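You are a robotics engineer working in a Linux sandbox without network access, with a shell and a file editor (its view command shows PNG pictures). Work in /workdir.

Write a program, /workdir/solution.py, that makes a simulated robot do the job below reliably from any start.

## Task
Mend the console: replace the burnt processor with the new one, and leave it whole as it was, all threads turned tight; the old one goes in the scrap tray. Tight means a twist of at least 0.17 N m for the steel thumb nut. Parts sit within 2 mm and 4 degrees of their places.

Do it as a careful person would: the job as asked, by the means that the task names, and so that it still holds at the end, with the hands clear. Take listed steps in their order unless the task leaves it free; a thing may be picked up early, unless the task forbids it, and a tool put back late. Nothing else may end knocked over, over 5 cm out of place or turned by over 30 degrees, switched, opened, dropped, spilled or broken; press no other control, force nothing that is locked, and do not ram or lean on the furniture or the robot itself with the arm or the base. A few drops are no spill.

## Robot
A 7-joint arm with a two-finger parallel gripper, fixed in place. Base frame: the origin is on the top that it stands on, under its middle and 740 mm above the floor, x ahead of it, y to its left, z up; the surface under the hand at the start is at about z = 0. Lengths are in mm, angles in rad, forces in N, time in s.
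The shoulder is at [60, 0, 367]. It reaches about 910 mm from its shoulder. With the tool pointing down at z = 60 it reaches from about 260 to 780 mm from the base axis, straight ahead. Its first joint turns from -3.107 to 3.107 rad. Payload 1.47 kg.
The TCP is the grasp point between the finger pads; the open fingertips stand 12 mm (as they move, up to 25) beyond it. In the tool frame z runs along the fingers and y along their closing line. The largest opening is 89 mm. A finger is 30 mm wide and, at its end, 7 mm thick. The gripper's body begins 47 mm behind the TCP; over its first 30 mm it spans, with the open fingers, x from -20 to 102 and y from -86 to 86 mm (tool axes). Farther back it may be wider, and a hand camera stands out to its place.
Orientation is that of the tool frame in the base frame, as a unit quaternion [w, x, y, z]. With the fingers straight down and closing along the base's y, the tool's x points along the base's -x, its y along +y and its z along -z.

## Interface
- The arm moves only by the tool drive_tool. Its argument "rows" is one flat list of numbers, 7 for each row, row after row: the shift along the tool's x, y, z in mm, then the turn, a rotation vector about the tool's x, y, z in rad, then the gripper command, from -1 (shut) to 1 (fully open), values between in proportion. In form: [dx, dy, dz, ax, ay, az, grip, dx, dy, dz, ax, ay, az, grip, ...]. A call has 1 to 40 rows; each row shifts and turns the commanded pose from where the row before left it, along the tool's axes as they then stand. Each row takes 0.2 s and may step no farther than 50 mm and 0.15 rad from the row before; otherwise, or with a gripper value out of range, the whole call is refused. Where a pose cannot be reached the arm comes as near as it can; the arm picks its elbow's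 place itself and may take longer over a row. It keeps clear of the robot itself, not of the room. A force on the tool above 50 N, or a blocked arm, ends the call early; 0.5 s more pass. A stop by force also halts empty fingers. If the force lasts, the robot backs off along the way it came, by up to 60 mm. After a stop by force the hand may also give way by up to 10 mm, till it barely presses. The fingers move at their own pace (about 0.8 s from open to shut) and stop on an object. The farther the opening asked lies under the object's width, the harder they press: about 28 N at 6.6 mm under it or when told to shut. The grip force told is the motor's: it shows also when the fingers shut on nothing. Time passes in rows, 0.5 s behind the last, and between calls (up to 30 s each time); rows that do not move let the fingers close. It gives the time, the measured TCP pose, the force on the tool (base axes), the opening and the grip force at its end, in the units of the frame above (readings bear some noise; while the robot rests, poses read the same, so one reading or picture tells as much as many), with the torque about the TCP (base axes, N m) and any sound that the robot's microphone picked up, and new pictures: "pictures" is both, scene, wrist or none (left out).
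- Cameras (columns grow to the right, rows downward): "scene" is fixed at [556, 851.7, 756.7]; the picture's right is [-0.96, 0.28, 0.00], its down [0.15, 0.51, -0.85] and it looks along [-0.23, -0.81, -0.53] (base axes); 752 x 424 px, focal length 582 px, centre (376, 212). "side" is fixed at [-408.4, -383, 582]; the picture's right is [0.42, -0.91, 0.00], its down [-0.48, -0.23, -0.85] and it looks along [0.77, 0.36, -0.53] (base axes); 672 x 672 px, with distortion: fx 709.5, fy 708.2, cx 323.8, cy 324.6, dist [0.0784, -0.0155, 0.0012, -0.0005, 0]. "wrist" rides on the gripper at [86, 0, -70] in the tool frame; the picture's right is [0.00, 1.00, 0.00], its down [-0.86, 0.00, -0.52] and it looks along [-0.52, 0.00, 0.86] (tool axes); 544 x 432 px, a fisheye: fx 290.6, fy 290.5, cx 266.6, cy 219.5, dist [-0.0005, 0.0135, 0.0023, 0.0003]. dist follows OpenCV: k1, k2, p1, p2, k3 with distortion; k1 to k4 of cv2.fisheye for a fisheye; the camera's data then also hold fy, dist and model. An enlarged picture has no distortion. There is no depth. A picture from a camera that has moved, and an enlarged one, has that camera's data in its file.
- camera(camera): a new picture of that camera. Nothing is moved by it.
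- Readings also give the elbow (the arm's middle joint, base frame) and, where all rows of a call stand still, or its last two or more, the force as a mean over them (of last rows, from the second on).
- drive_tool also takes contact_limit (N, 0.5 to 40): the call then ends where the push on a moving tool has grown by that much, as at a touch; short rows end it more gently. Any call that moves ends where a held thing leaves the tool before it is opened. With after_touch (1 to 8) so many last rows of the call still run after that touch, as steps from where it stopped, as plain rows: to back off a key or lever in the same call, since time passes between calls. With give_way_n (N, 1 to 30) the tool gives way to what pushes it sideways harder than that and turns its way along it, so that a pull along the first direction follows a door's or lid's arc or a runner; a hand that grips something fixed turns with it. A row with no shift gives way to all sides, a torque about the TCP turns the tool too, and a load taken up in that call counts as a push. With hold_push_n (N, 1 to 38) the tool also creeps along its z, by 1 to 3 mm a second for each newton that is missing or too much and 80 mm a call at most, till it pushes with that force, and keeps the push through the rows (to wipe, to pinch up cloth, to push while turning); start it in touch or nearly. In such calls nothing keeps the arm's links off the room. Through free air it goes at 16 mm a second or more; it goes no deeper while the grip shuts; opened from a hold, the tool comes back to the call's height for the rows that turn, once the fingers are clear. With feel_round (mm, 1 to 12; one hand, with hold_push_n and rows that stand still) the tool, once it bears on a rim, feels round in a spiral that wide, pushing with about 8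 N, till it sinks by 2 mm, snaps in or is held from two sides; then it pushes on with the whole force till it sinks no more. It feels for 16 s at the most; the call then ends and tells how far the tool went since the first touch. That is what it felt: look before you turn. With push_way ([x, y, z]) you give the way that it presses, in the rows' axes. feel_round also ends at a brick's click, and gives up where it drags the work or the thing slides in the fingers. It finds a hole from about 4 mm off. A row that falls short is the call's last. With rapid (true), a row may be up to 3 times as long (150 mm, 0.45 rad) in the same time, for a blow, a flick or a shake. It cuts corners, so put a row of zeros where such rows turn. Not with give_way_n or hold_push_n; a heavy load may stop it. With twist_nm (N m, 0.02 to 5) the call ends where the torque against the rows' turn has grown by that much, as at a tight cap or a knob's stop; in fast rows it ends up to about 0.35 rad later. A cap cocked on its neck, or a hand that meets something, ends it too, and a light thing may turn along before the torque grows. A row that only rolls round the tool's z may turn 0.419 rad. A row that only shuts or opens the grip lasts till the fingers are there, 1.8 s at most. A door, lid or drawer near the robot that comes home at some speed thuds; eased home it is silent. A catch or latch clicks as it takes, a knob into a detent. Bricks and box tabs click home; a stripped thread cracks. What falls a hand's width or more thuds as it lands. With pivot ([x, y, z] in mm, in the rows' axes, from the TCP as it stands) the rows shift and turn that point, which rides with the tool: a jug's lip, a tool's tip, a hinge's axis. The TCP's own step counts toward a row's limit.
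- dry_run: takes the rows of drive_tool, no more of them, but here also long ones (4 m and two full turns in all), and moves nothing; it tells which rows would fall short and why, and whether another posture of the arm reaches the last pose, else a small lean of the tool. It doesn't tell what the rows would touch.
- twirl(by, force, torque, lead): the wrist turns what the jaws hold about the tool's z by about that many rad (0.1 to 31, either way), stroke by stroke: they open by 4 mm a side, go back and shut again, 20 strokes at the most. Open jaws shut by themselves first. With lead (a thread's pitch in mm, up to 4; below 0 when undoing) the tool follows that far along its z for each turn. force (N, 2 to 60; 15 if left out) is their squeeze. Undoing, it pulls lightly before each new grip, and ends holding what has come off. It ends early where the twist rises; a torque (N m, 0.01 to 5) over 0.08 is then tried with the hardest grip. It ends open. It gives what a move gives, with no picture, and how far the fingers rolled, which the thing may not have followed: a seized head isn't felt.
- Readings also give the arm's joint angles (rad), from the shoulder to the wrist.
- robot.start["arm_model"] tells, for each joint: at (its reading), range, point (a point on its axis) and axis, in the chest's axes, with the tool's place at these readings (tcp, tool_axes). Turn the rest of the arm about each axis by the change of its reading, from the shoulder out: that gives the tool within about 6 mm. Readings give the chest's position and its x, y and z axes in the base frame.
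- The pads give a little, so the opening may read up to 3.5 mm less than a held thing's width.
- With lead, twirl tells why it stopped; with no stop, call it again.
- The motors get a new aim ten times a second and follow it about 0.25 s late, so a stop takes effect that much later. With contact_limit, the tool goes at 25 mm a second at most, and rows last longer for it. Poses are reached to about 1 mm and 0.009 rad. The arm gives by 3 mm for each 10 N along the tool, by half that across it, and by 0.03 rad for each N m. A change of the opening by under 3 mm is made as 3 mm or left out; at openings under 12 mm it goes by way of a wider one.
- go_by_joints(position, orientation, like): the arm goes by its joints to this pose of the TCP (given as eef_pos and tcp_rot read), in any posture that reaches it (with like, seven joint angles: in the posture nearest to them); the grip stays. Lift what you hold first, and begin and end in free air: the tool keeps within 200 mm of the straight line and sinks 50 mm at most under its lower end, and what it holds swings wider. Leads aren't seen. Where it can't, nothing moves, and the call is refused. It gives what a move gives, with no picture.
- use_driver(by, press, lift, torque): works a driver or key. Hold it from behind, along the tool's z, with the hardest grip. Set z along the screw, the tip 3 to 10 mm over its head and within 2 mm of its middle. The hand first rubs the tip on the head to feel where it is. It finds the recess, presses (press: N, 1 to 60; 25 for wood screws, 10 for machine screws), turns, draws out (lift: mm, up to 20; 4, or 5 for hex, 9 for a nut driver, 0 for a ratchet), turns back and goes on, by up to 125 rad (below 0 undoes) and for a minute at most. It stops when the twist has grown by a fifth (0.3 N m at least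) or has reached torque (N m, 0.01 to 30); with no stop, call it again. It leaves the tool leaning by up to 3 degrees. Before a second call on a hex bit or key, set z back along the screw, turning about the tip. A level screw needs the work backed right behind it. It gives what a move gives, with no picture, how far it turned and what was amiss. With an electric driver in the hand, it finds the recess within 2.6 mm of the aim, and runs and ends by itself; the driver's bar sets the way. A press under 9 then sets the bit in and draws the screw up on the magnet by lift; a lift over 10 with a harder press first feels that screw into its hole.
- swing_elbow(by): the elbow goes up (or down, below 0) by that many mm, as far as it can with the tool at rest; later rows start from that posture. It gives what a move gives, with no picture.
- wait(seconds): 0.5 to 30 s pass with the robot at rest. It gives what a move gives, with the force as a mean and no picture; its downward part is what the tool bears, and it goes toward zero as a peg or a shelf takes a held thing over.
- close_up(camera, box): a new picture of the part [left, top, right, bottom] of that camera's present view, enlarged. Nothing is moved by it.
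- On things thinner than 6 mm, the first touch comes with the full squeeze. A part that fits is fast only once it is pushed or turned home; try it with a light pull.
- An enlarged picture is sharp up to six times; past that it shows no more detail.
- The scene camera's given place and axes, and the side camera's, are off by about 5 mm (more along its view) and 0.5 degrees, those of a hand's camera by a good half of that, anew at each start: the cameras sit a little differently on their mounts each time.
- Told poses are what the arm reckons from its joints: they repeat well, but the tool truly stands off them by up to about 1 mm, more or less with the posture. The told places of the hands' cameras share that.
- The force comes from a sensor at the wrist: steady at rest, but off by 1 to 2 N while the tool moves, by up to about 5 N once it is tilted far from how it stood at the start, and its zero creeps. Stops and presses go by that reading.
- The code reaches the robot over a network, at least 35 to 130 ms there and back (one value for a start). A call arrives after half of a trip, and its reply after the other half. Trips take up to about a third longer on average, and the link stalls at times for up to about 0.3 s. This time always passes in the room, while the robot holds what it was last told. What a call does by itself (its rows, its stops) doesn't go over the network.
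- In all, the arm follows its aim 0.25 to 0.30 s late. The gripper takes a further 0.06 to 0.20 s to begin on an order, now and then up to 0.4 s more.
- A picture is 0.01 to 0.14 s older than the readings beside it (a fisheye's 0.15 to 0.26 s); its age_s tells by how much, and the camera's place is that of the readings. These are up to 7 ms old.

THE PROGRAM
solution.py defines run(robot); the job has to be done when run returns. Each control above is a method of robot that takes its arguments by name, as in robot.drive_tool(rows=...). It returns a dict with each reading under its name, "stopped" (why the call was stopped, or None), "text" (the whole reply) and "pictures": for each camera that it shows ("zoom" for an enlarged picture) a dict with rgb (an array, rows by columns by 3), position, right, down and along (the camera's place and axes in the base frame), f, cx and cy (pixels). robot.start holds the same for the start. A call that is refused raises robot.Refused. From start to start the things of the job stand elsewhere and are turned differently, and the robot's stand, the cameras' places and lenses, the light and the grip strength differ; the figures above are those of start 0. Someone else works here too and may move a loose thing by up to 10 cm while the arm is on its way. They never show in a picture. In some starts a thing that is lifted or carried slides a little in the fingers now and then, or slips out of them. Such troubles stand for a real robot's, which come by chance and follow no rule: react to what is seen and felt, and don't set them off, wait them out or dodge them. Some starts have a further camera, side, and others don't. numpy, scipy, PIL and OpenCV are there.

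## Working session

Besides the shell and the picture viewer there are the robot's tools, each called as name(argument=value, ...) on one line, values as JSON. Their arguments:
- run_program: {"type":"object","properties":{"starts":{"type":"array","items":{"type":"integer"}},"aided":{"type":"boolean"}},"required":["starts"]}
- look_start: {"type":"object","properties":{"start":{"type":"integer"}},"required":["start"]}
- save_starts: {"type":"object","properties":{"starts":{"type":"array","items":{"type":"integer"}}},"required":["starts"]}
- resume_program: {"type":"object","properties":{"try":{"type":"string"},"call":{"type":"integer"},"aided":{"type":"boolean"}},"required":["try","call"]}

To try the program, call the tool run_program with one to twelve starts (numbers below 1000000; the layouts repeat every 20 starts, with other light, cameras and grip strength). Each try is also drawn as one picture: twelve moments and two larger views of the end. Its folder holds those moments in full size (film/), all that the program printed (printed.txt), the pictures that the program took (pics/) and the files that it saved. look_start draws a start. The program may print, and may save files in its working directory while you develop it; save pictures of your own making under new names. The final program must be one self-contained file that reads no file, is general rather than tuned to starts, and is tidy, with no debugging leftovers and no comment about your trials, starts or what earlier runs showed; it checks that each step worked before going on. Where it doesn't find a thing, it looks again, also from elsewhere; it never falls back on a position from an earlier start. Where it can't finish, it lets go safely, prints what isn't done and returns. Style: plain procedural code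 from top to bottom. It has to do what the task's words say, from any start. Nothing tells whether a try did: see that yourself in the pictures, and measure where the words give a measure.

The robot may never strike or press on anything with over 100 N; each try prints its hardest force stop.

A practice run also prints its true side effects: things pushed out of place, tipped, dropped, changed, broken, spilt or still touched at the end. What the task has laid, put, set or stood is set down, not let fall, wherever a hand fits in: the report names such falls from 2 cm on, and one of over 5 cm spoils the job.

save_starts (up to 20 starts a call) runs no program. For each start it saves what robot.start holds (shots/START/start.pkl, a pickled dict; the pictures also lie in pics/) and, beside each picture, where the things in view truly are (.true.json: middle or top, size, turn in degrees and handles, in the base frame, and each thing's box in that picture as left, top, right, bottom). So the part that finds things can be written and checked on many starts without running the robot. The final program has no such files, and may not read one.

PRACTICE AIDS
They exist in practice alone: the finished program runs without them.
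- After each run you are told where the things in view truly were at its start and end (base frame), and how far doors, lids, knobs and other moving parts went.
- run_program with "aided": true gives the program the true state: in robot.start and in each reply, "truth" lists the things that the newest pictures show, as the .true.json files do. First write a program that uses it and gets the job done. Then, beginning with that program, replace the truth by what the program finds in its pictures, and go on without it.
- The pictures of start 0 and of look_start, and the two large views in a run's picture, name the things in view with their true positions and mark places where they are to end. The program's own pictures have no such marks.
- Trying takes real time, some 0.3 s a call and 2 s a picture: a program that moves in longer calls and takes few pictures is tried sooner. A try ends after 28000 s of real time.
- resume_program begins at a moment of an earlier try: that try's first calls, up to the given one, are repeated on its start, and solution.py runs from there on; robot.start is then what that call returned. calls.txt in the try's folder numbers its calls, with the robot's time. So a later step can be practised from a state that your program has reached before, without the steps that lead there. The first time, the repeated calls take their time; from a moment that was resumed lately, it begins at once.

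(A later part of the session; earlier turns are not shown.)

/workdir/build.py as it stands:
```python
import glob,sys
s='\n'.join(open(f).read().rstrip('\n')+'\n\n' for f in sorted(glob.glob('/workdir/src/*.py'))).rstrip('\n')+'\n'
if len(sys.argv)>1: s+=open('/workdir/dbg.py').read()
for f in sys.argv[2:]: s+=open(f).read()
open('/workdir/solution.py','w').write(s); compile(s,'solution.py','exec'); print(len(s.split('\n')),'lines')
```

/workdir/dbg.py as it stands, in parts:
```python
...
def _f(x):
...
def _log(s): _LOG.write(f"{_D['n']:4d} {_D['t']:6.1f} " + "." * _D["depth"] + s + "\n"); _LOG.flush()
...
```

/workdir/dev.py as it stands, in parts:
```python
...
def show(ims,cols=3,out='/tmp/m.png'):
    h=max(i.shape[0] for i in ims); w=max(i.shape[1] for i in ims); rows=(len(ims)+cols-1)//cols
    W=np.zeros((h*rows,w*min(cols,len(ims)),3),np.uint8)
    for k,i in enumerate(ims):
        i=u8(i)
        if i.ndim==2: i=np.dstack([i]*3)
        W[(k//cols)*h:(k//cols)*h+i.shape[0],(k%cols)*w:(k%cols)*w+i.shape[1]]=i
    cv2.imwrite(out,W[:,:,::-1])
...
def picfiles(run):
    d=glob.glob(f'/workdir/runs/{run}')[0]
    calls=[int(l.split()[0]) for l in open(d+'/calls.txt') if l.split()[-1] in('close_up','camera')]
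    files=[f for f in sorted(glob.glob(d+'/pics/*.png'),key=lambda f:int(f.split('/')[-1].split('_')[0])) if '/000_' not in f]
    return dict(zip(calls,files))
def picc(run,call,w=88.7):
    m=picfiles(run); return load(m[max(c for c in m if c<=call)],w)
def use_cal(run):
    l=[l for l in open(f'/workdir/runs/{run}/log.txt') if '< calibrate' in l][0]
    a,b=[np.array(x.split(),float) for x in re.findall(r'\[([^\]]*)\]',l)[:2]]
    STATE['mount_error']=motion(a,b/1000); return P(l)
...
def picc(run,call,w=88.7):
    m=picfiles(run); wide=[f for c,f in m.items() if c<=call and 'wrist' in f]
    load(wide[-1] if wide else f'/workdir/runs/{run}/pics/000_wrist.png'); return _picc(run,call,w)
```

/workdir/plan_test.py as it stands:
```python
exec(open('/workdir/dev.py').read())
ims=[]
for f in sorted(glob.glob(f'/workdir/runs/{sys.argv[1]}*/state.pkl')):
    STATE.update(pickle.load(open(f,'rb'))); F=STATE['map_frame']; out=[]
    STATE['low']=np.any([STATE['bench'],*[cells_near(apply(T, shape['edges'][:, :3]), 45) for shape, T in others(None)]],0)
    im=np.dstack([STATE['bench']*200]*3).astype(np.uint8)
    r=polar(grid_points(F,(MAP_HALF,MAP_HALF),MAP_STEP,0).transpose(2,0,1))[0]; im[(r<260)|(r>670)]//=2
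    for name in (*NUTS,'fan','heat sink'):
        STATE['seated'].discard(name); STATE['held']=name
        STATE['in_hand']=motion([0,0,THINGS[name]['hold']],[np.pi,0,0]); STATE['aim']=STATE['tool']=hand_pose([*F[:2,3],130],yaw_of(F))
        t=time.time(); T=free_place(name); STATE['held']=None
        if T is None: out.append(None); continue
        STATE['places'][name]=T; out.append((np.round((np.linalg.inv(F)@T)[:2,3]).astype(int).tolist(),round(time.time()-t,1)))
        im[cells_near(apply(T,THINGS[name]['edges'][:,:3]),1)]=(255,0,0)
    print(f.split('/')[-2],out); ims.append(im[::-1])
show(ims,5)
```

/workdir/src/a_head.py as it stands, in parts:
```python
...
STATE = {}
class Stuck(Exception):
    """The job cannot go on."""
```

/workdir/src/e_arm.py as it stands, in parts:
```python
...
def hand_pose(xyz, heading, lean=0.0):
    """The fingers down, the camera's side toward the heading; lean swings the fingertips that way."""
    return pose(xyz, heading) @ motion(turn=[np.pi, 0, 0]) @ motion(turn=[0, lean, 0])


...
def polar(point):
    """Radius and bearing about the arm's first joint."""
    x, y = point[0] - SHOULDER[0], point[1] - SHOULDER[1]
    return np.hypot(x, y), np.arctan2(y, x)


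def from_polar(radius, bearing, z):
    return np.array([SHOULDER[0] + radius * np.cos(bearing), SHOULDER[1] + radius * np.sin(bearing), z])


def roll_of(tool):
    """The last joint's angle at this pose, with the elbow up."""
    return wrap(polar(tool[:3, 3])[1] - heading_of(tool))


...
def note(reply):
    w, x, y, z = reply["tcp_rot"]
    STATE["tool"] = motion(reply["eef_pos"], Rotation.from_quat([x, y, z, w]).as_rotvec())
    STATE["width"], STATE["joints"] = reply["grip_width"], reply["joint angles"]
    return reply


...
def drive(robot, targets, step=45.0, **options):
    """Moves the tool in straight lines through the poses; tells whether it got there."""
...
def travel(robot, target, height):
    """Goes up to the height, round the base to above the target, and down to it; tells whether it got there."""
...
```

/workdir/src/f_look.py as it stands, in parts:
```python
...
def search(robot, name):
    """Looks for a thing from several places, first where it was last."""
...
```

```bash
cd /workdir && awk '/> put_in_tray/,/> withdraw/' runs/011_start33/log.txt | cut -c1-330 | head -24; echo; awk '/> put_in_tray/,/> withdraw/' runs/011_start38/log.txt | cut -c1-330 | head -12; echo; awk '/> put_in_tray/,/> withdraw/' runs/011_start31/log.txt | cut -c1-250 | head -30
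```

```text
 217  693.8 .> put_in_tray burnt processor
 220  696.5 ...< sight tray P(401.1,-52.7,0.0 y134.3 t0.0) = P(402.7,-51.2,3.8 y134.2 t0.5) q[0.29, 0.35, 0.46, 0.44, 0.18, 0.65]
 220  696.5 ..< locate tray = P(402.7,-51.2,3.8 y134.2 t0.5) q[0.29, 0.35, 0.46, 0.44, 0.18, 0.65] T[181.0, -285.0, 4.0]y18.0tNone T[181.0, -285.0, 11.0]y-162.0t0
 223  699.8 ...< measure_held  = True [2.000e-02 1.500e-01 2.331e+01] [-3. -7.  9.] w43.9 q[0.92]
 224  704.7 ...! drive_tool {'contact_limit': 4} [400.7, -50.9, 53.9] w43.9 F[-0.4, 0.2, 2.4] j[ 0.4 -0.4] stopped in row 20: the force on the tool changed by as much as was asked; the commanded pose now lies on the row's line, as far along as the tool got
 225  706.0 ..< set_down P(402.7,-51.2,4.0 y44.2 t0.0) = False 
 228  708.5 ...< sight tray P(402.7,-51.2,3.8 y134.2 t0.5) = P(402.8,-51.3,4.1 y134.2 t0.7) q[0.44, 0.54, 0.36, 0.66, 0.42, 0.7]
 228  708.5 ..< locate tray = P(402.8,-51.3,4.1 y134.2 t0.7) q[0.44, 0.54, 0.36, 0.66, 0.42, 0.7] T[181.0, -285.0, 4.0]y18.0tNone T[181.0, -285.0, 11.0]y-162.0t0
 231  714.0 ...< measure_held  = True [ 0.46  0.97 24.18] [-10.  -6.   7.] w43.9 q[0.94]
 232  718.8 ...! drive_tool {'contact_limit': 4} [400.8, -49.9, 53.9] w43.9 F[0.0, 0.1, 1.6] j[0.4 1.2] stopped in row 19: the force on the tool changed by as much as was asked; the commanded pose now lies on the row's line, as far along as the tool got
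 233  720.1 ..< set_down P(402.8,-51.3,4.0 y-45.8 t0.0) = False 
 236  724.7 ...< sight tray P(402.8,-51.3,4.1 y134.2 t0.7) = P(402.4,-51.1,4.2 y134.2 t0.8) q[0.29, 0.51, 0.49, 0.52, 0.48, 0.68]
 236  724.7 ..< locate tray = P(402.4,-51.1,4.2 y134.2 t0.8) q[0.29, 0.51, 0.49, 0.52, 0.48, 0.68] T[181.0, -285.0, 4.0]y18.0tNone T[181.0, -285.0, 11.0]y-162.0t0
 239  727.8 ...< measure_held  = True [ 0.14  0.26 23.67] [-6. -6.  9.] w43.9 q[0.94]
 240  732.8 ...! drive_tool {'contact_limit': 4} [402.9, -51.3, 53.8] w43.9 F[0.1, 0.4, 1.6] j[ 0.4 -0.4] stopped in row 20: the force on the tool changed by as much as was asked; the commanded pose now lies on the row's line, as far along as the tool got
 241  734.0 ..< set_down P(402.4,-51.1,4.0 y44.2 t0.0) = False 
 244  736.5 ...< sight tray P(402.4,-51.1,4.2 y134.2 t0.8) = P(402.5,-51.1,4.1 y134.2 t0.7) q[0.33, 0.54, 0.42, 0.49, 0.42, 0.62]
 244  736.5 ..< locate tray = P(402.5,-51.1,4.1 y134.2 t0.7) q[0.33, 0.54, 0.42, 0.49, 0.42, 0.62] T[181.0, -285.0, 4.0]y18.0tNone T[181.0, -285.0, 11.0]y-162.0t0
 247  742.0 ...< measure_held  = True [ 0.51  0.97 24.51] [-11.  -8.   5.] w43.9 q[0.91]
 248  746.8 ...! drive_tool {'contact_limit': 4} [402.6, -50.6, 53.6] w43.9 F[0.4, 0.4, 1.1] j[0.4 1.2] stopped in row 19: the force on the tool changed by as much as was asked; the commanded pose now lies on the row's line, as far along as the tool got
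 249  748.1 ..< set_down P(402.5,-51.1,4.0 y-45.8 t0.0) = False 
 249  748.1 > withdraw 

 235  707.5 .> put_in_tray burnt processor
 238  710.6 ...< sight tray P(255.2,150.9,9.8 y89.7 t0.0) = P(259.6,149.8,10.3 y89.6 t0.4) q[0.23, 0.52, 0.62, 0.62, 0.7, 0.57]
 238  710.6 ..< locate tray = P(259.6,149.8,10.3 y89.6 t0.4) q[0.23, 0.52, 0.62, 0.62, 0.7, 0.57] T[318.0, -165.0, 4.0]y86.0tNone T[318.0, -165.0, 11.0]y-94.0t0
 241  713.5 ...< measure_held  = True [ 0.33  0.38 24.57] [-7.  2. -5.] w44.1 q[0.94]
 242  715.9 ...! drive_tool {'contact_limit': 4} [259.0, 148.8, 107.1] w44.1 F[-0.2, 0.3, -0.2] j[-1.4 -0.2] stopped in row 9: the force on the tool changed by as much as was asked; the commanded pose now lies on the row's line, as far along as the tool got
 243  717.0 ..< set_down P(259.6,149.8,4.0 y89.6 t0.0) = False 
 246  719.3 ...< sight tray P(259.6,149.8,10.3 y89.6 t0.4) = P(258.2,150.1,13.3 y89.7 t1.1) q[0.62, 0.57, 0.48, 0.52, 0.55, 0.5]
 246  719.3 ..< locate tray = P(258.2,150.1,13.3 y89.7 t1.1) q[0.62, 0.57, 0.48, 0.52, 0.55, 0.5] T[318.0, -165.0, 4.0]y86.0tNone T[318.0, -165.0, 11.0]y-94.0t0
 249  724.5 ...< measure_held  = True [ 1.05  1.74 24.25] [-33. -12.   7.] w44.1 q[0.23, 0.91, 0.89, 0.7, 0.52, 0.42]
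 250  727.9 ...! drive_tool {'contact_limit': 4} [258.2, 150.0, 106.6] w44.1 F[-0.2, 0.3, -0.3] j[-0.9  1. ] stopped in row 9: the force on the tool changed by as much as was asked; the commanded pose now lies on the row's line, as far along as the tool got
 251  729.1 ..< set_down P(258.2,150.1,4.0 y-0.3 t0.0) = False 
 254  733.6 ...< sight tray P(258.2,150.1,13.3 y89.7 t1.1) = P(257.9,150.1,13.2 y89.7 t1.4) q[0.37, 0.57, 0.47, 0.57, 0.56, 0.46]

 266  740.3 .> put_in_tray burnt processor
 269  743.0 ...< sight tray P(439.1,-88.0,-0.0 y134.9 t0.0) = None q[0.26, 0.41, 0.25, 0.27, 0.23, 0.36]
 273  746.7 ....< sight tray P(245.0,-278.7,0.0 y52.6 t0.0) = P(245.2,-278.1,0.0 y53.9 t0.0) q[0.81, 0.7, 0.81]
 273  746.7 ...< spot_in tray = P(245.2,-278.1,0.0 y53.9 t0.0) 
 274  750.0 ...! drive_tool {} [250.7, -276.0, 139.6] w0.0 F[0.1, 0.6, -0.1] j[-0.3 -1.7] stopped in row 13: the held thing left the tool; the commanded pose is now the measured one
 276  751.1 ...< sight tray P(245.2,-278.1,0.0 y53.9 t0.0) = P(244.8,-278.6,-0.0 y54.2 t0.0) q[0.99, 0.99, 0.99]
 276  751.1 ..< locate tray = P(244.8,-278.6,-0.0 y54.2 t0.0) q[0.99, 0.99, 0.99] T[244.0, -278.0, 4.0]y54.0tNone T[244.0, -278.0, 11.0]y-126.0t0
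 276  751.1 .< put_in_tray burnt processor = None 
 279  753.5 ..< sight tray P(244.8,-278.6,-0.0 y54.2 t0.0) = P(244.7,-278.4,-0.0 y54.2 t0.0) q[0.99, 0.99, 0.99]
 279  753.5 .< locate tray = P(244.7,-278.4,-0.0 y54.2 t0.0) q[0.99, 0.99, 0.99] T[244.0, -278.0, 4.0]y54.0tNone T[244.0, -278.0, 11.0]y-126.0t0
 282  756.0 ..< sight burnt processor P(251.0,-276.4,0.0 y43.0 t0.0) = P(227.0,-283.1,-0.0 y-69.2 t0.0) q[0.41, 0.45, 0.45, 0.41, 0.65, 0.65]
 285  762.1 ..< sight burnt processor P(227.0,-283.1,-0.0 y-69.2 t0.0) = None q[0.39, 0.36, 0.39, 0.48, 0.48, 0.18]
 289  765.4 ...< sight burnt processor P(350.6,-86.9,3.0 y49.6 t0.0) = None q[0.46, 0.5, 0.33, 0.26, 0.34, 0.27]
 291  767.1 ...< sight burnt processor P(242.3,-255.4,3.0 y56.3 t0.0) = None q[0.42, 0.4, 0.46, 0.43, 0.4, 0.38]
 293  769.3 ...< sight burnt processor P(343.3,-93.7,3.0 y49.6 t0.0) = None q[0.44, 0.33, 0.47, 0.46, 0.5, 0.51]
 295  771.3 ...< sight burnt processor P(339.8,-110.6,18.0 y49.6 t0.0) = P(340.2,-109.1,17.3 y132.0 t1.1) q[0.62, 0.62, 0.36, 0.27, 0.29, 0.26]
 295  771.3 ..< spot_in burnt processor = P(340.2,-109.1,17.3 y132.0 t1.1) 
 298  777.9 ..< sight burnt processor P(340.2,-109.1,17.3 y132.0 t1.1) = None q[0.42, 0.44, 0.55, 0.54, 0.49, 0.56]
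 302  781.5 ...< sight burnt processor P(347.7,-99.4,3.0 y42.8 t0.0) = P(349.0,-97.0,0.0 y42.9 t0.0) q[0.61, 0.58, 0.52, 0.58, 0.66, 0.66]
 302  781.5 ..< spot_in burnt processor = P(349.0,-97.0,0.0 y42.9 t0.0) 
 302  781.5 .< locate burnt processor = P(349.0,-97.0,0.0 y42.9 t0.0) q[0.61, 0.58, 0.52, 0.58, 0.66, 0.66] T[227.0, -283.0, 17.0]y-69.0t156
 302  781.5 .> pick burnt processor
 305  790.1 ....< sight burnt processor P(349.0,-97.0,0.0 y42.9 t0.0) = P(336.8,-108.4,0.0 y42.9 t0.0) q[0.54, 0.54, 0.43, 0.56, 0.65, 0.66]
 305  790.1 ...< locate burnt processor = P(336.8,-108.4,0.0 y42.9 t0.0) q[0.54, 0.54, 0.43, 0.56, 0.65, 0.66] T[227.0, -283.0, 17.0]y-69.0t156
 309  798.7 ...< line_up H(336.8,-108.4,44.4 h42.9 l0.0) = None err [-0.08 -0.06 -0.6 ] [0. 0. 3.]
 310  800.1 ....! drive_tool {'contact_limit': 4} [336.6, -107.9, 38.5] w54.1 F[-0.3, 0.6, 1.5] j[-0.  -1.3] stopped in row 4: the force on the tool changed by as much as was asked; the commanded pose now lies on the row's line, as far along as the t
 310  800.1 ...< lower 19.40 4 = 14.10 H(336.6,-107.9,38.5 h43.2 l0.0) F[-0.3, 0.6, 1.5] 
 314  803.7 ....< sight burnt processor P(336.8,-108.4,0.0 y42.9 t0.0) = P(337.7,-107.4,0.0 y42.9 t0.0) q[0.58, 0.53, 0.59, 0.46, 0.63, 0.63]
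 314  803.7 ...< locate burnt processor = P(337.7,-107.4,0.0 y42.9 t0.0) q[0.58, 0.53, 0.59, 0.46, 0.63, 0.63] T[227.0, -283.0, 17.0]y-69.0t156
 325  824.1 ...< line_up H(337.7,-107.4,44.4 h-137.1 l0.0) = None err [-0.03 -0.09 -0.1 ] [-2. -1. -4.]
```

```bash
cd /workdir && awk '$1>=250 && $1<=267' runs/011_start31/log.txt | cut -c1-200; cat > slides.py <<'E'
import sys,re,glob,numpy as np
for f in sorted(glob.glob(f'/workdir/runs/{sys.argv[1]}*/log.txt')):
    L=open(f).read().split('\n'); out=[]; first=None; name=''
    for l in L:
        m=re.search(r'> (pick|unscrew) (.*)',l)
        if m: name=m[2]
        if '< measure_held' in l:
            v=[np.array(x.split(),float) for x in re.findall(r'\[([^\]]*)\]',l.split(' = ')[1])[:2]]
            q=max(eval(l.split(' q')[-1]) or [0])
            if '[2 2' in l: first=v
            if q<0.75: out.append(f'{l.split()[0]}:{name} q{q}')
            if first is not None and (np.abs(v[0]-first[0]).max()>1.6 or np.abs(v[1]-first[1]).max()>35): out.append(f'{l.split()[0]}:{name} d{np.round(v[0]-first[0],1)} r{v[1]-first[1]}'); first=v
        if 'left the tool' in l or 'thud' in l: out.append(f'{l.split()[0]}:{name} LEFT '+re.search(r'\[[^\]]*\]',l.split('}')[1])[0])
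    print(f.split('/')[-2],'; '.join(out))
E
python3 slides.py 011; cat > /tmp/a.py <<'E'
exec(open('/workdir/dev.py').read())
r='011_start31'; use_cal(r); m=picfiles(r); print([c for c in m if 255<c<300])
show([picc(r,c)['rgb'] for c in (265,269,271,273,276,282)],3)
E
python3 /tmp/a.py
```

```text
 250  716.1 ....< sight_on_seat burnt processor = P(342.8,-102.7,20.1 y43.0 t0.4) q[1.0, 1.0, 1.0] T[342.0, -103.0, 25.0]y-137.0t0
 250  716.1 ...< locate burnt processor = P(342.8,-102.7,20.1 y43.0 t0.4) q[1.0, 1.0, 1.0] T[342.0, -103.0, 25.0]y-137.0t0
 261  731.0 ...< line_up H(342.8,-102.7,64.1 h43.0 l0.0) = None err [-0.67  0.2   0.08] [0. 0. 4.]
 262  732.8 ...< lower 20.08 4 = 0.08 H(343.0,-102.6,44.2 h43.2 l-0.0) F[0.0, -0.1, 0.5] 
 262  732.8 ..< reach_for burnt processor = P(342.8,-102.7,20.1 y43.0 t0.4) 
 265  735.6 ...< measure_held [2 2 0.20] = True [-0.03  0.39 24.02] [-1. -6. -1.] w44.0 q[0.9]
 266  740.3 ...< lower -95.90 6 = 0.40 H(342.7,-102.8,140.4 h43.2 l-0.0) F[0.0, 0.2, 0.2] [0.32 96.39 0.01]
 266  740.3 ..< lift burnt processor P(342.8,-102.7,20.1 y43.0 t0.4) = True 
 266  740.3 .< pick burnt processor = True 
 266  740.3 .> put_in_tray burnt processor
011_start23 191:fan LEFT [328.6, -126.7, 107.7]; 241:heat sink q0.61; 241:heat sink d[0.4 0.  7.1] r[ 3. 19.  1.]; 275:burnt processor d[-0.3 -0.3  3.1] r[-5. 23. -1.]; 278:burnt processor LEFT [214.0, -264.9, 80.1]; 448:first nut d[ 1.8 -0.  -1.6] r[0. 1. 0.]
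011_start28 
011_start30 
011_start31 219:heat sink LEFT [343.4, -102.7, 113.9]; 274:burnt processor LEFT [250.7, -276.0, 139.6]
011_start32 
011_start33 70:first nut d[ 0.3  1.  -2. ] r[0. 1. 0.]; 128:second nut d[-2.9  1.2  0.8] r[0. 0. 0.]
011_start34 83:first nut d[-1.   1.7  0. ] r[0. 1. 0.]; 150:second nut d[-2.7  1.2  1.5] r[ 0. -1.  0.]
011_start35 146:second nut d[ 1.   1.8 -0.3] r[0. 0. 0.]
011_start36 75:first nut d[ 1.6  1.6 -0.4] r[1. 0. 0.]
011_start37 
011_start38 257:burnt processor d[-0.3  0.  -1.2] r[-44.  -7.   8.]; 270:burnt processor d[-0.4  1.5  0.6] r[-27. -36.   2.]
011_start39 159:fan LEFT [319.1, -65.9, 117.3]; 180:fan d[ 0.  -0.2  6.6] r[-1.  0.  3.]; 211:heat sink d[0.1 0.4 5.6] r[ 6. -8.  2.]
[265, 269, 271, 273, 276, 279, 282, 285, 287, 289, 291, 293, 295, 298]
```

View /tmp/m.png

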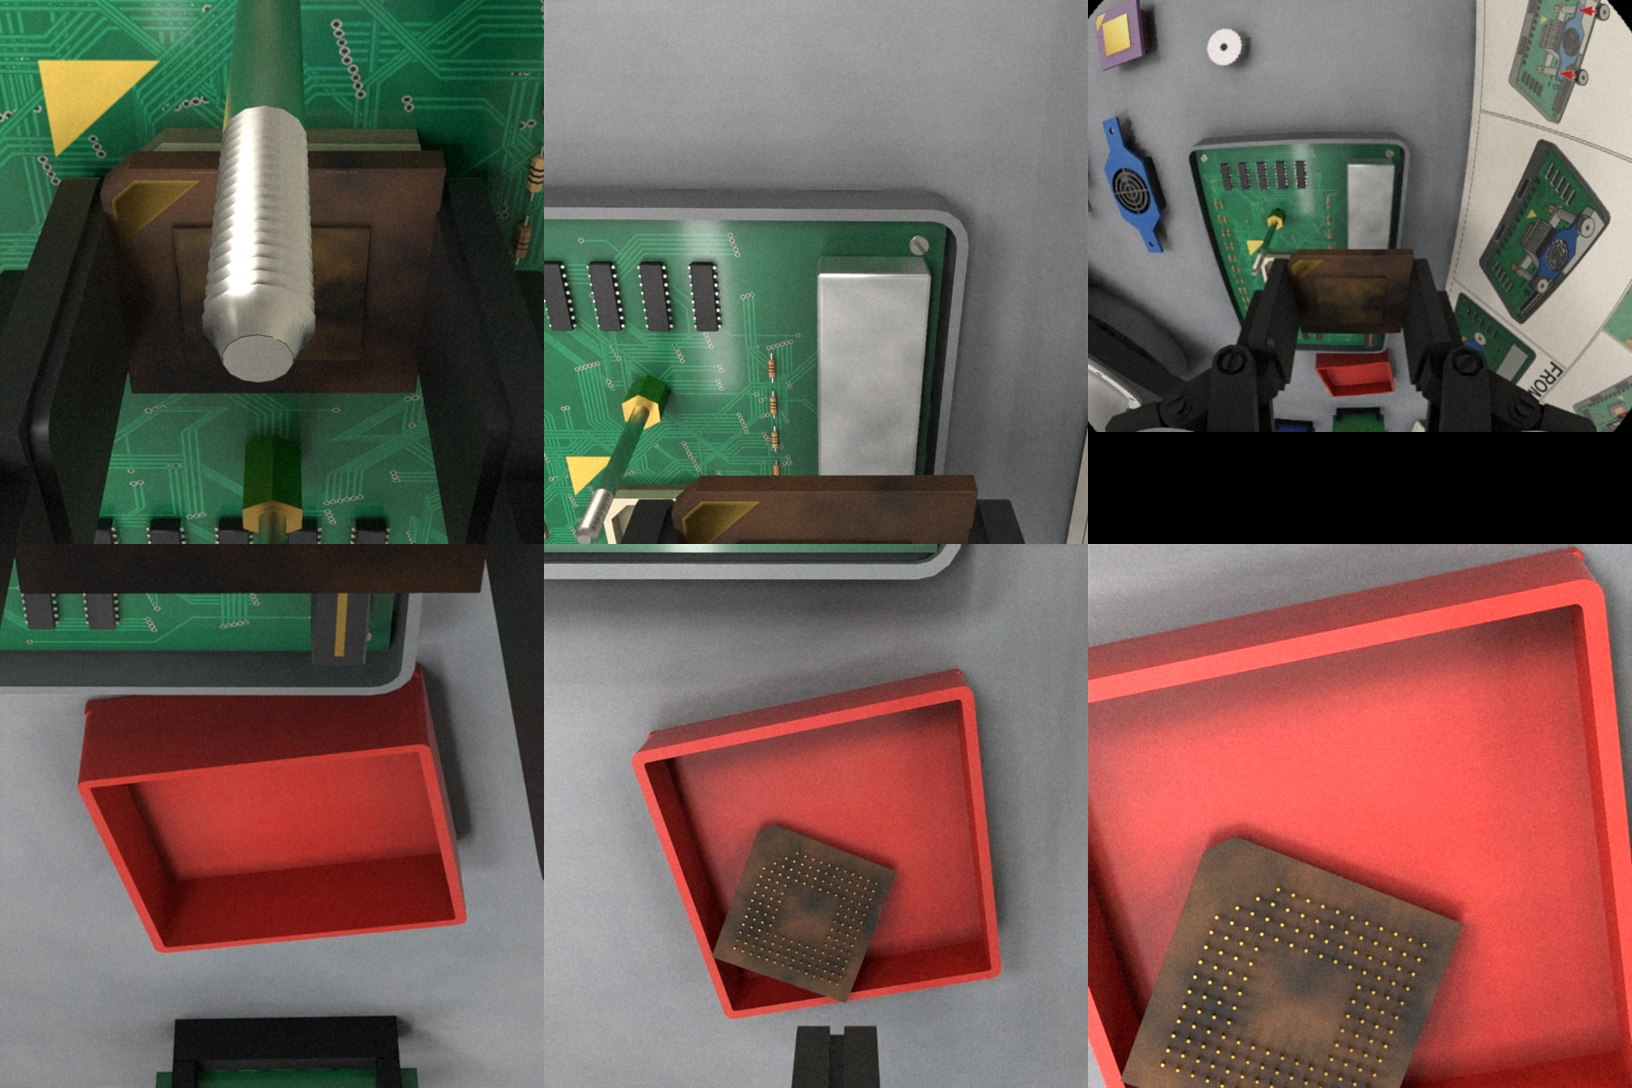

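```bash
cd /workdir && awk '$1>=262 && $1<=300' runs/011_start23/log.txt | cut -c1-210; awk '$1>=186 && $1<=200' runs/011_start23/log.txt | cut -c1-210;  awk '$1>=216 && $1<=226' runs/011_start31/log.txt | cut -c1-210; cat runs/011_start31/printed.txt | head -5; sed -n 270,276p runs/011_start31/calls.txt; tail -3 runs/011_start31/log.txt | cut -c1-200
```

```text
 262  752.0 ...< lower -95.40 6 = 0.30 H(328.2,-126.7,140.3 h48.4 l0.2) F[-0.3, -0.1, -0.8] [1.03 95.97 0.00]
 262  752.0 ..< lift burnt processor P(328.7,-126.4,20.1 y48.4 t0.3) = True 
 262  752.0 .< pick burnt processor = True 
 262  752.0 .> put_in_tray burnt processor
 265  754.9 ...< sight tray P(439.8,-87.2,-0.0 y135.1 t0.0) = None q[0.12, 0.1, 0.11, 0.1, 0.17, 0.14]
 269  758.7 ....< sight tray P(213.8,-266.3,0.0 y113.9 t0.0) = P(213.6,-266.5,-0.0 y112.6 t0.0) q[0.95, 0.95, 0.95]
 269  758.7 ...< spot_in tray = P(213.6,-266.5,-0.0 y112.6 t0.0) 
 272  763.7 ...< sight tray P(213.6,-266.5,-0.0 y112.6 t0.0) = P(213.9,-265.2,-0.0 y112.6 t0.0) q[0.93, 0.93, 0.93]
 272  763.7 ..< locate tray = P(213.9,-265.2,-0.0 y112.6 t0.0) q[0.93, 0.93, 0.93] T[214.0, -266.0, 4.0]y22.0tNone T[214.0, -266.0, 11.0]y-158.0t0
 275  769.2 ...< measure_held  = True [-0.37 -0.57 27.46] [-5. 17. -3.] w43.9 q[0.99]
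 277  776.2 ....! drive_tool {'contact_limit': 3} [215.7, -268.3, 41.3] w19.0 F[-3.5, 0.3, 13.2] j[0.  0.1] stopped in row 8: the force on the tool changed by as much as was asked; the commanded pose now lies o
 277  776.2 ...< lower 18 3 = 15.30 H(215.7,-268.3,41.3 h-67.7 l-0.4) F[-3.5, 0.3, 13.2] [180.45 -6.16 2.02]
 277  776.2 ...< measure_held  = False [-0.37 -0.57 27.46] [-5. 17. -3.] w19.0 q[0.99]
 278  777.3 ...! drive_tool {} [214.0, -264.9, 80.1] w0.0 F[-0.2, 0.1, -0.4] j[-0.   0.1] stopped in row 2: the held thing left the tool; the commanded pose is now the measured one
 278  777.3 ..< set_down P(213.9,-265.2,4.0 y-67.4 t0.0) = False 
 281  782.8 ...< sight tray P(213.9,-265.2,-0.0 y112.6 t0.0) = P(215.8,-266.3,-0.0 y113.1 t0.0) q[1.0, 1.0, 1.0]
 281  782.8 ..< locate tray = P(215.8,-266.3,-0.0 y113.1 t0.0) q[1.0, 1.0, 1.0] T[216.0, -267.0, 4.0]y23.0tNone T[216.0, -267.0, 11.0]y-157.0t0
 281  782.8 .< put_in_tray burnt processor = None 
 284  785.4 ..< sight tray P(215.8,-266.3,-0.0 y113.1 t0.0) = P(215.9,-266.1,-0.0 y113.1 t0.0) q[1.0, 1.0, 1.0]
 284  785.4 .< locate tray = P(215.9,-266.1,-0.0 y113.1 t0.0) q[1.0, 1.0, 1.0] T[216.0, -267.0, 4.0]y23.0tNone T[216.0, -267.0, 11.0]y-157.0t0
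 287  790.7 ..< sight burnt processor P(216.3,-267.5,0.0 y-67.5 t0.0) = P(234.9,-259.0,4.0 y-66.8 t0.0) q[0.61, 0.6, 0.6, 0.55, 0.99, 0.97]
 290  793.8 ..< sight burnt processor P(234.9,-259.0,4.0 y-66.8 t0.0) = P(234.9,-259.3,4.0 y-66.5 t0.0) q[0.56, 0.41, 0.47, 0.49, 0.95, 0.95]
 290  793.8 .< locate burnt processor = P(234.9,-259.3,4.0 y-66.5 t0.0) q[0.56, 0.41, 0.47, 0.49, 0.95, 0.95] T[234.0, -260.0, 9.0]y113.0t0
 290  793.8 < scrap burnt processor = None 
 290  793.8 > put_on new processor
 290  793.8 .> pick new processor
 293  800.1 ....< sight new processor P(416.3,121.7,10.0 y45.1 t0.0) = P(416.3,122.0,10.0 y45.0 t0.0) q[1.0, 0.78, 0.78, 0.79, 1.0, 1.0]
 293  800.1 ...< locate new processor = P(416.3,122.0,10.0 y45.0 t0.0) q[1.0, 0.78, 0.78, 0.79, 1.0, 1.0] T[416.0, 122.0, 15.0]y-135.0t0
 299  810.4 ...< line_up H(416.3,122.0,54.0 h45.0 l0.0) = None err [ 0.32 -0.04 -0.3 ] [ 3. -1.  3.]
 300  812.0 ...< lower 19.70 4 = 0.20 H(416.3,122.1,34.2 h45.0 l0.1) F[-0.2, 0.3, -0.4] 
 300  812.0 ..< reach_for new processor = P(416.3,122.0,10.0 y45.0 t0.0) 
 186  631.8 ...< line_up H(328.9,-126.7,100.8 h48.7 l0.0) = None err [-0.26 -0.21  0.22] [ 4. -0. -6.]
 187  633.6 ...< lower 20.22 4 = -0.68 H(328.7,-126.7,80.1 h48.3 l0.2) F[-0.4, -0.1, -0.1] 
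 187  633.6 ..< reach_for fan = P(328.9,-126.7,55.3 y48.7 t0.0) 
 190  636.7 ...< measure_held [2 2 0.20] = True [-0.21  0.1  25.  ] [-5. -1. -3.] w50.0 q[0.99]
 191  638.5 ....! drive_tool {'contact_limit': 6} [328.6, -126.7, 107.7] w21.8 F[-0.5, 0.0, -0.7] j[ 0.  -1.3] stopped in row 6: the held thing left the tool; the commanded pose is now the measured one
 191  638.5 ...< lower -59.70 6 = -32.30 H(328.6,-126.7,107.7 h48.3 l0.2) F[-0.5, 0.0, -0.7] [0.75 27.72 0.00]
 193  641.9 ...< lower -32.70 6 = 0.30 H(328.3,-126.3,140.3 h48.3 l0.2) F[-0.4, 0.2, -0.5] 
 193  641.9 ..< lift fan P(328.9,-126.7,55.3 y48.7 t0.0) = False 
 193  641.9 .< pick fan = False 
 193  641.9 .> pick fan
 196  644.3 ....< sight console P(329.2,-126.5,-0.0 y48.3 t0.0) = P(329.3,-126.7,-0.1 y48.3 t0.1) q[0.89]
 198  645.7 ....< sight_on_seat fan = P(329.2,-126.3,55.1 y48.3 t0.1) q[1.0, 1.0, 0.99] T[329.0, -127.0, 63.0]y-132.0t0
 198  645.7 ...< locate fan = P(329.2,-126.3,55.1 y48.3 t0.1) q[1.0, 1.0, 0.99] T[329.0, -127.0, 63.0]y-132.0t0
 218  664.0 ...< measure_held [2 2 0.20] = True [-0.53  0.62 31.22] [-6. -2.  0.] w52.0 q[0.94]
 219  666.7 ....! drive_tool {'contact_limit': 6} [343.4, -102.7, 113.9] w24.8 F[0.2, 0.0, 0.4] j[-0.2 -1.1] stopped in row 11: the held thing left the tool; the commanded pose is now the measured one
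 219  666.7 ...< lower -79.30 6 = -26.10 H(343.4,-102.7,113.9 h42.9 l0.1) F[0.2, 0.0, 0.4] [1.28 53.52 0.01]
 221  670.1 ...< lower -26.30 6 = 0.50 H(343.7,-102.6,140.5 h43.0 l0.1) F[0.1, 0.1, 0.1] 
 221  670.1 ..< lift heat sink P(342.9,-102.1,29.6 y43.0 t0.1) = False 
 221  670.1 .< pick heat sink = False 
 221  670.1 .> pick heat sink
 224  672.6 ....< sight console P(342.9,-102.3,0.2 y42.8 t0.0) = P(343.0,-102.6,0.0 y42.8 t0.0) q[0.9]
 226  673.9 ....< sight_on_seat heat sink = P(342.8,-102.3,29.6 y42.5 t0.0) q[0.99, 0.99, 0.74] T[342.0, -102.0, 48.0]y-137.0t0
 226  673.9 ...< locate heat sink = P(342.8,-102.3,29.6 y42.5 t0.0) q[0.99, 0.99, 0.74] T[342.0, -102.0, 48.0]y-137.0t0
Stopped: the fingers could not get round the burnt processor. Not done: scrap burnt processor, put on new processor, put on heat sink, put on fan, put on first nut, run down first nut, put on second nut, tighten second nut, tighten first nut, tighten second nut, scrap burnt processor
t 879.6 calls 360
270 744.9 s wait
271 744.9 s camera
272 746.7 s wait
273 746.8 s close_up
274 750.0 s drive_tool
275 751.1 s wait
276 751.2 s close_up
 358  876.8 ...< lower 19.50 4 = 14.70 H(338.6,-107.9,39.1 h-136.9 l-0.0) F[0.2, -0.3, 1.0] 
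 359  878.2 > withdraw 
 360  879.6 < withdraw  = None 
```

```bash
cd /workdir
cat > x_ik.py <<'E'
def J(tag): _log(f"{tag:14s} {_f(STATE['tool'])} j{np.round(STATE['joints'],2).tolist()} e{np.round(STATE['tool'][:3,3]-STATE['aim'][:3,3],1).tolist()}")
def plain(robot):
    aim = STATE["aim"]; x, y, z, w = map(float, Rotation.from_matrix(aim[:3, :3]).as_quat())
    note(robot.go_by_joints(position=aim[:3, 3].tolist(), orientation=[w, x, y, z], like=[float(polar(aim[:3, 3])[1]), -0.2, 0.0, 2.1, 0.0, 1.1, float(roll_of(aim))]))
def get_ready(robot):
    travel(robot, hand_pose(from_polar(450, -0.1, 250), 0.7), 350); J("start"); plain(robot); J("plain")
    for r in (450, 380, 330, 290, 250, 220):
        P = lambda z, h=0.7: hand_pose(from_polar(r, -0.1, z), h)
        travel(robot, P(140), 140); J(f"r{r} arrive")
        plain(robot); J("plain")
        drive(robot, [P(100)], 5); J("z100")
        for h in (-0.1, -1.7, 1.5, -1.7, 1.5, -2.2, 2.0, 0.7):
            drive(robot, [P(100, h)]); J(f"roll {h}")
        drive(robot, [P(40)], 5); J("z40")
        drive(robot, [P(140)], 5); J("z140")
    travel(robot, hand_pose(from_polar(450, -0.1, 140), 0.7), 140); J("back")
    raise Stuck("short")
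E
python3 build.py debug x_ik.py
```

```text
1369 lines
```

run_program(starts=[21], aided=true)

```text
start 21: the program ran to its end; ended at 245 s after 82 calls; force stops 0; side effects: none; picture: runs/012_start21/film.png
truly, at the start (base frame, mm): new processor middle [730.0, -208.0, 15.0], turned -180.0 degrees; heat sink middle [530.0, -324.0, 47.0], turned 180.0 degrees; cooling fan middle [530.0, -324.0, 62.0], turned -180.0 degrees; steel thumb nut middle [586.0, -324.0, 76.0], turned -180.0 degrees; steel thumb nut middle [474.0, -324.0, 76.0], turned -180.0 degrees; scrap tray top [315.0, -254.0, 4.0], turned 32.0 degrees; scrap tray middle [315.0, -254.0, 11.0], turned -148.0 degrees; open console middle [530.0, -338.0, 42.0], turned -180.0 degrees
truly, at the end (base frame, mm): new processor middle [730.0, -208.0, 15.0], turned -180.0 degrees; heat sink middle [530.0, -324.0, 47.0], turned 180.0 degrees; cooling fan middle [530.0, -324.0, 62.0], turned -180.0 degrees; steel thumb nut middle [586.0, -324.0, 76.0], turned -180.0 degrees; steel thumb nut middle [474.0, -324.0, 76.0], turned -180.0 degrees; scrap tray top [315.0, -254.0, 4.0], turned 32.0 degrees; scrap tray middle [315.0, -254.0, 11.0], turned -148.0 degrees; open console middle [530.0, -338.0, 42.0], turned -180.0 degrees
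Stopped: short. Not done: take off first nut, take off second nut, take off fan, take off heat sink, scrap burnt processor, put on new processor, put on heat sink, put on fan, put on first nut, run down first nut, put on second nut, tighten second nut, tighten first nut, tighten second nut, scrap burnt processor
t 244.6 calls 82
```

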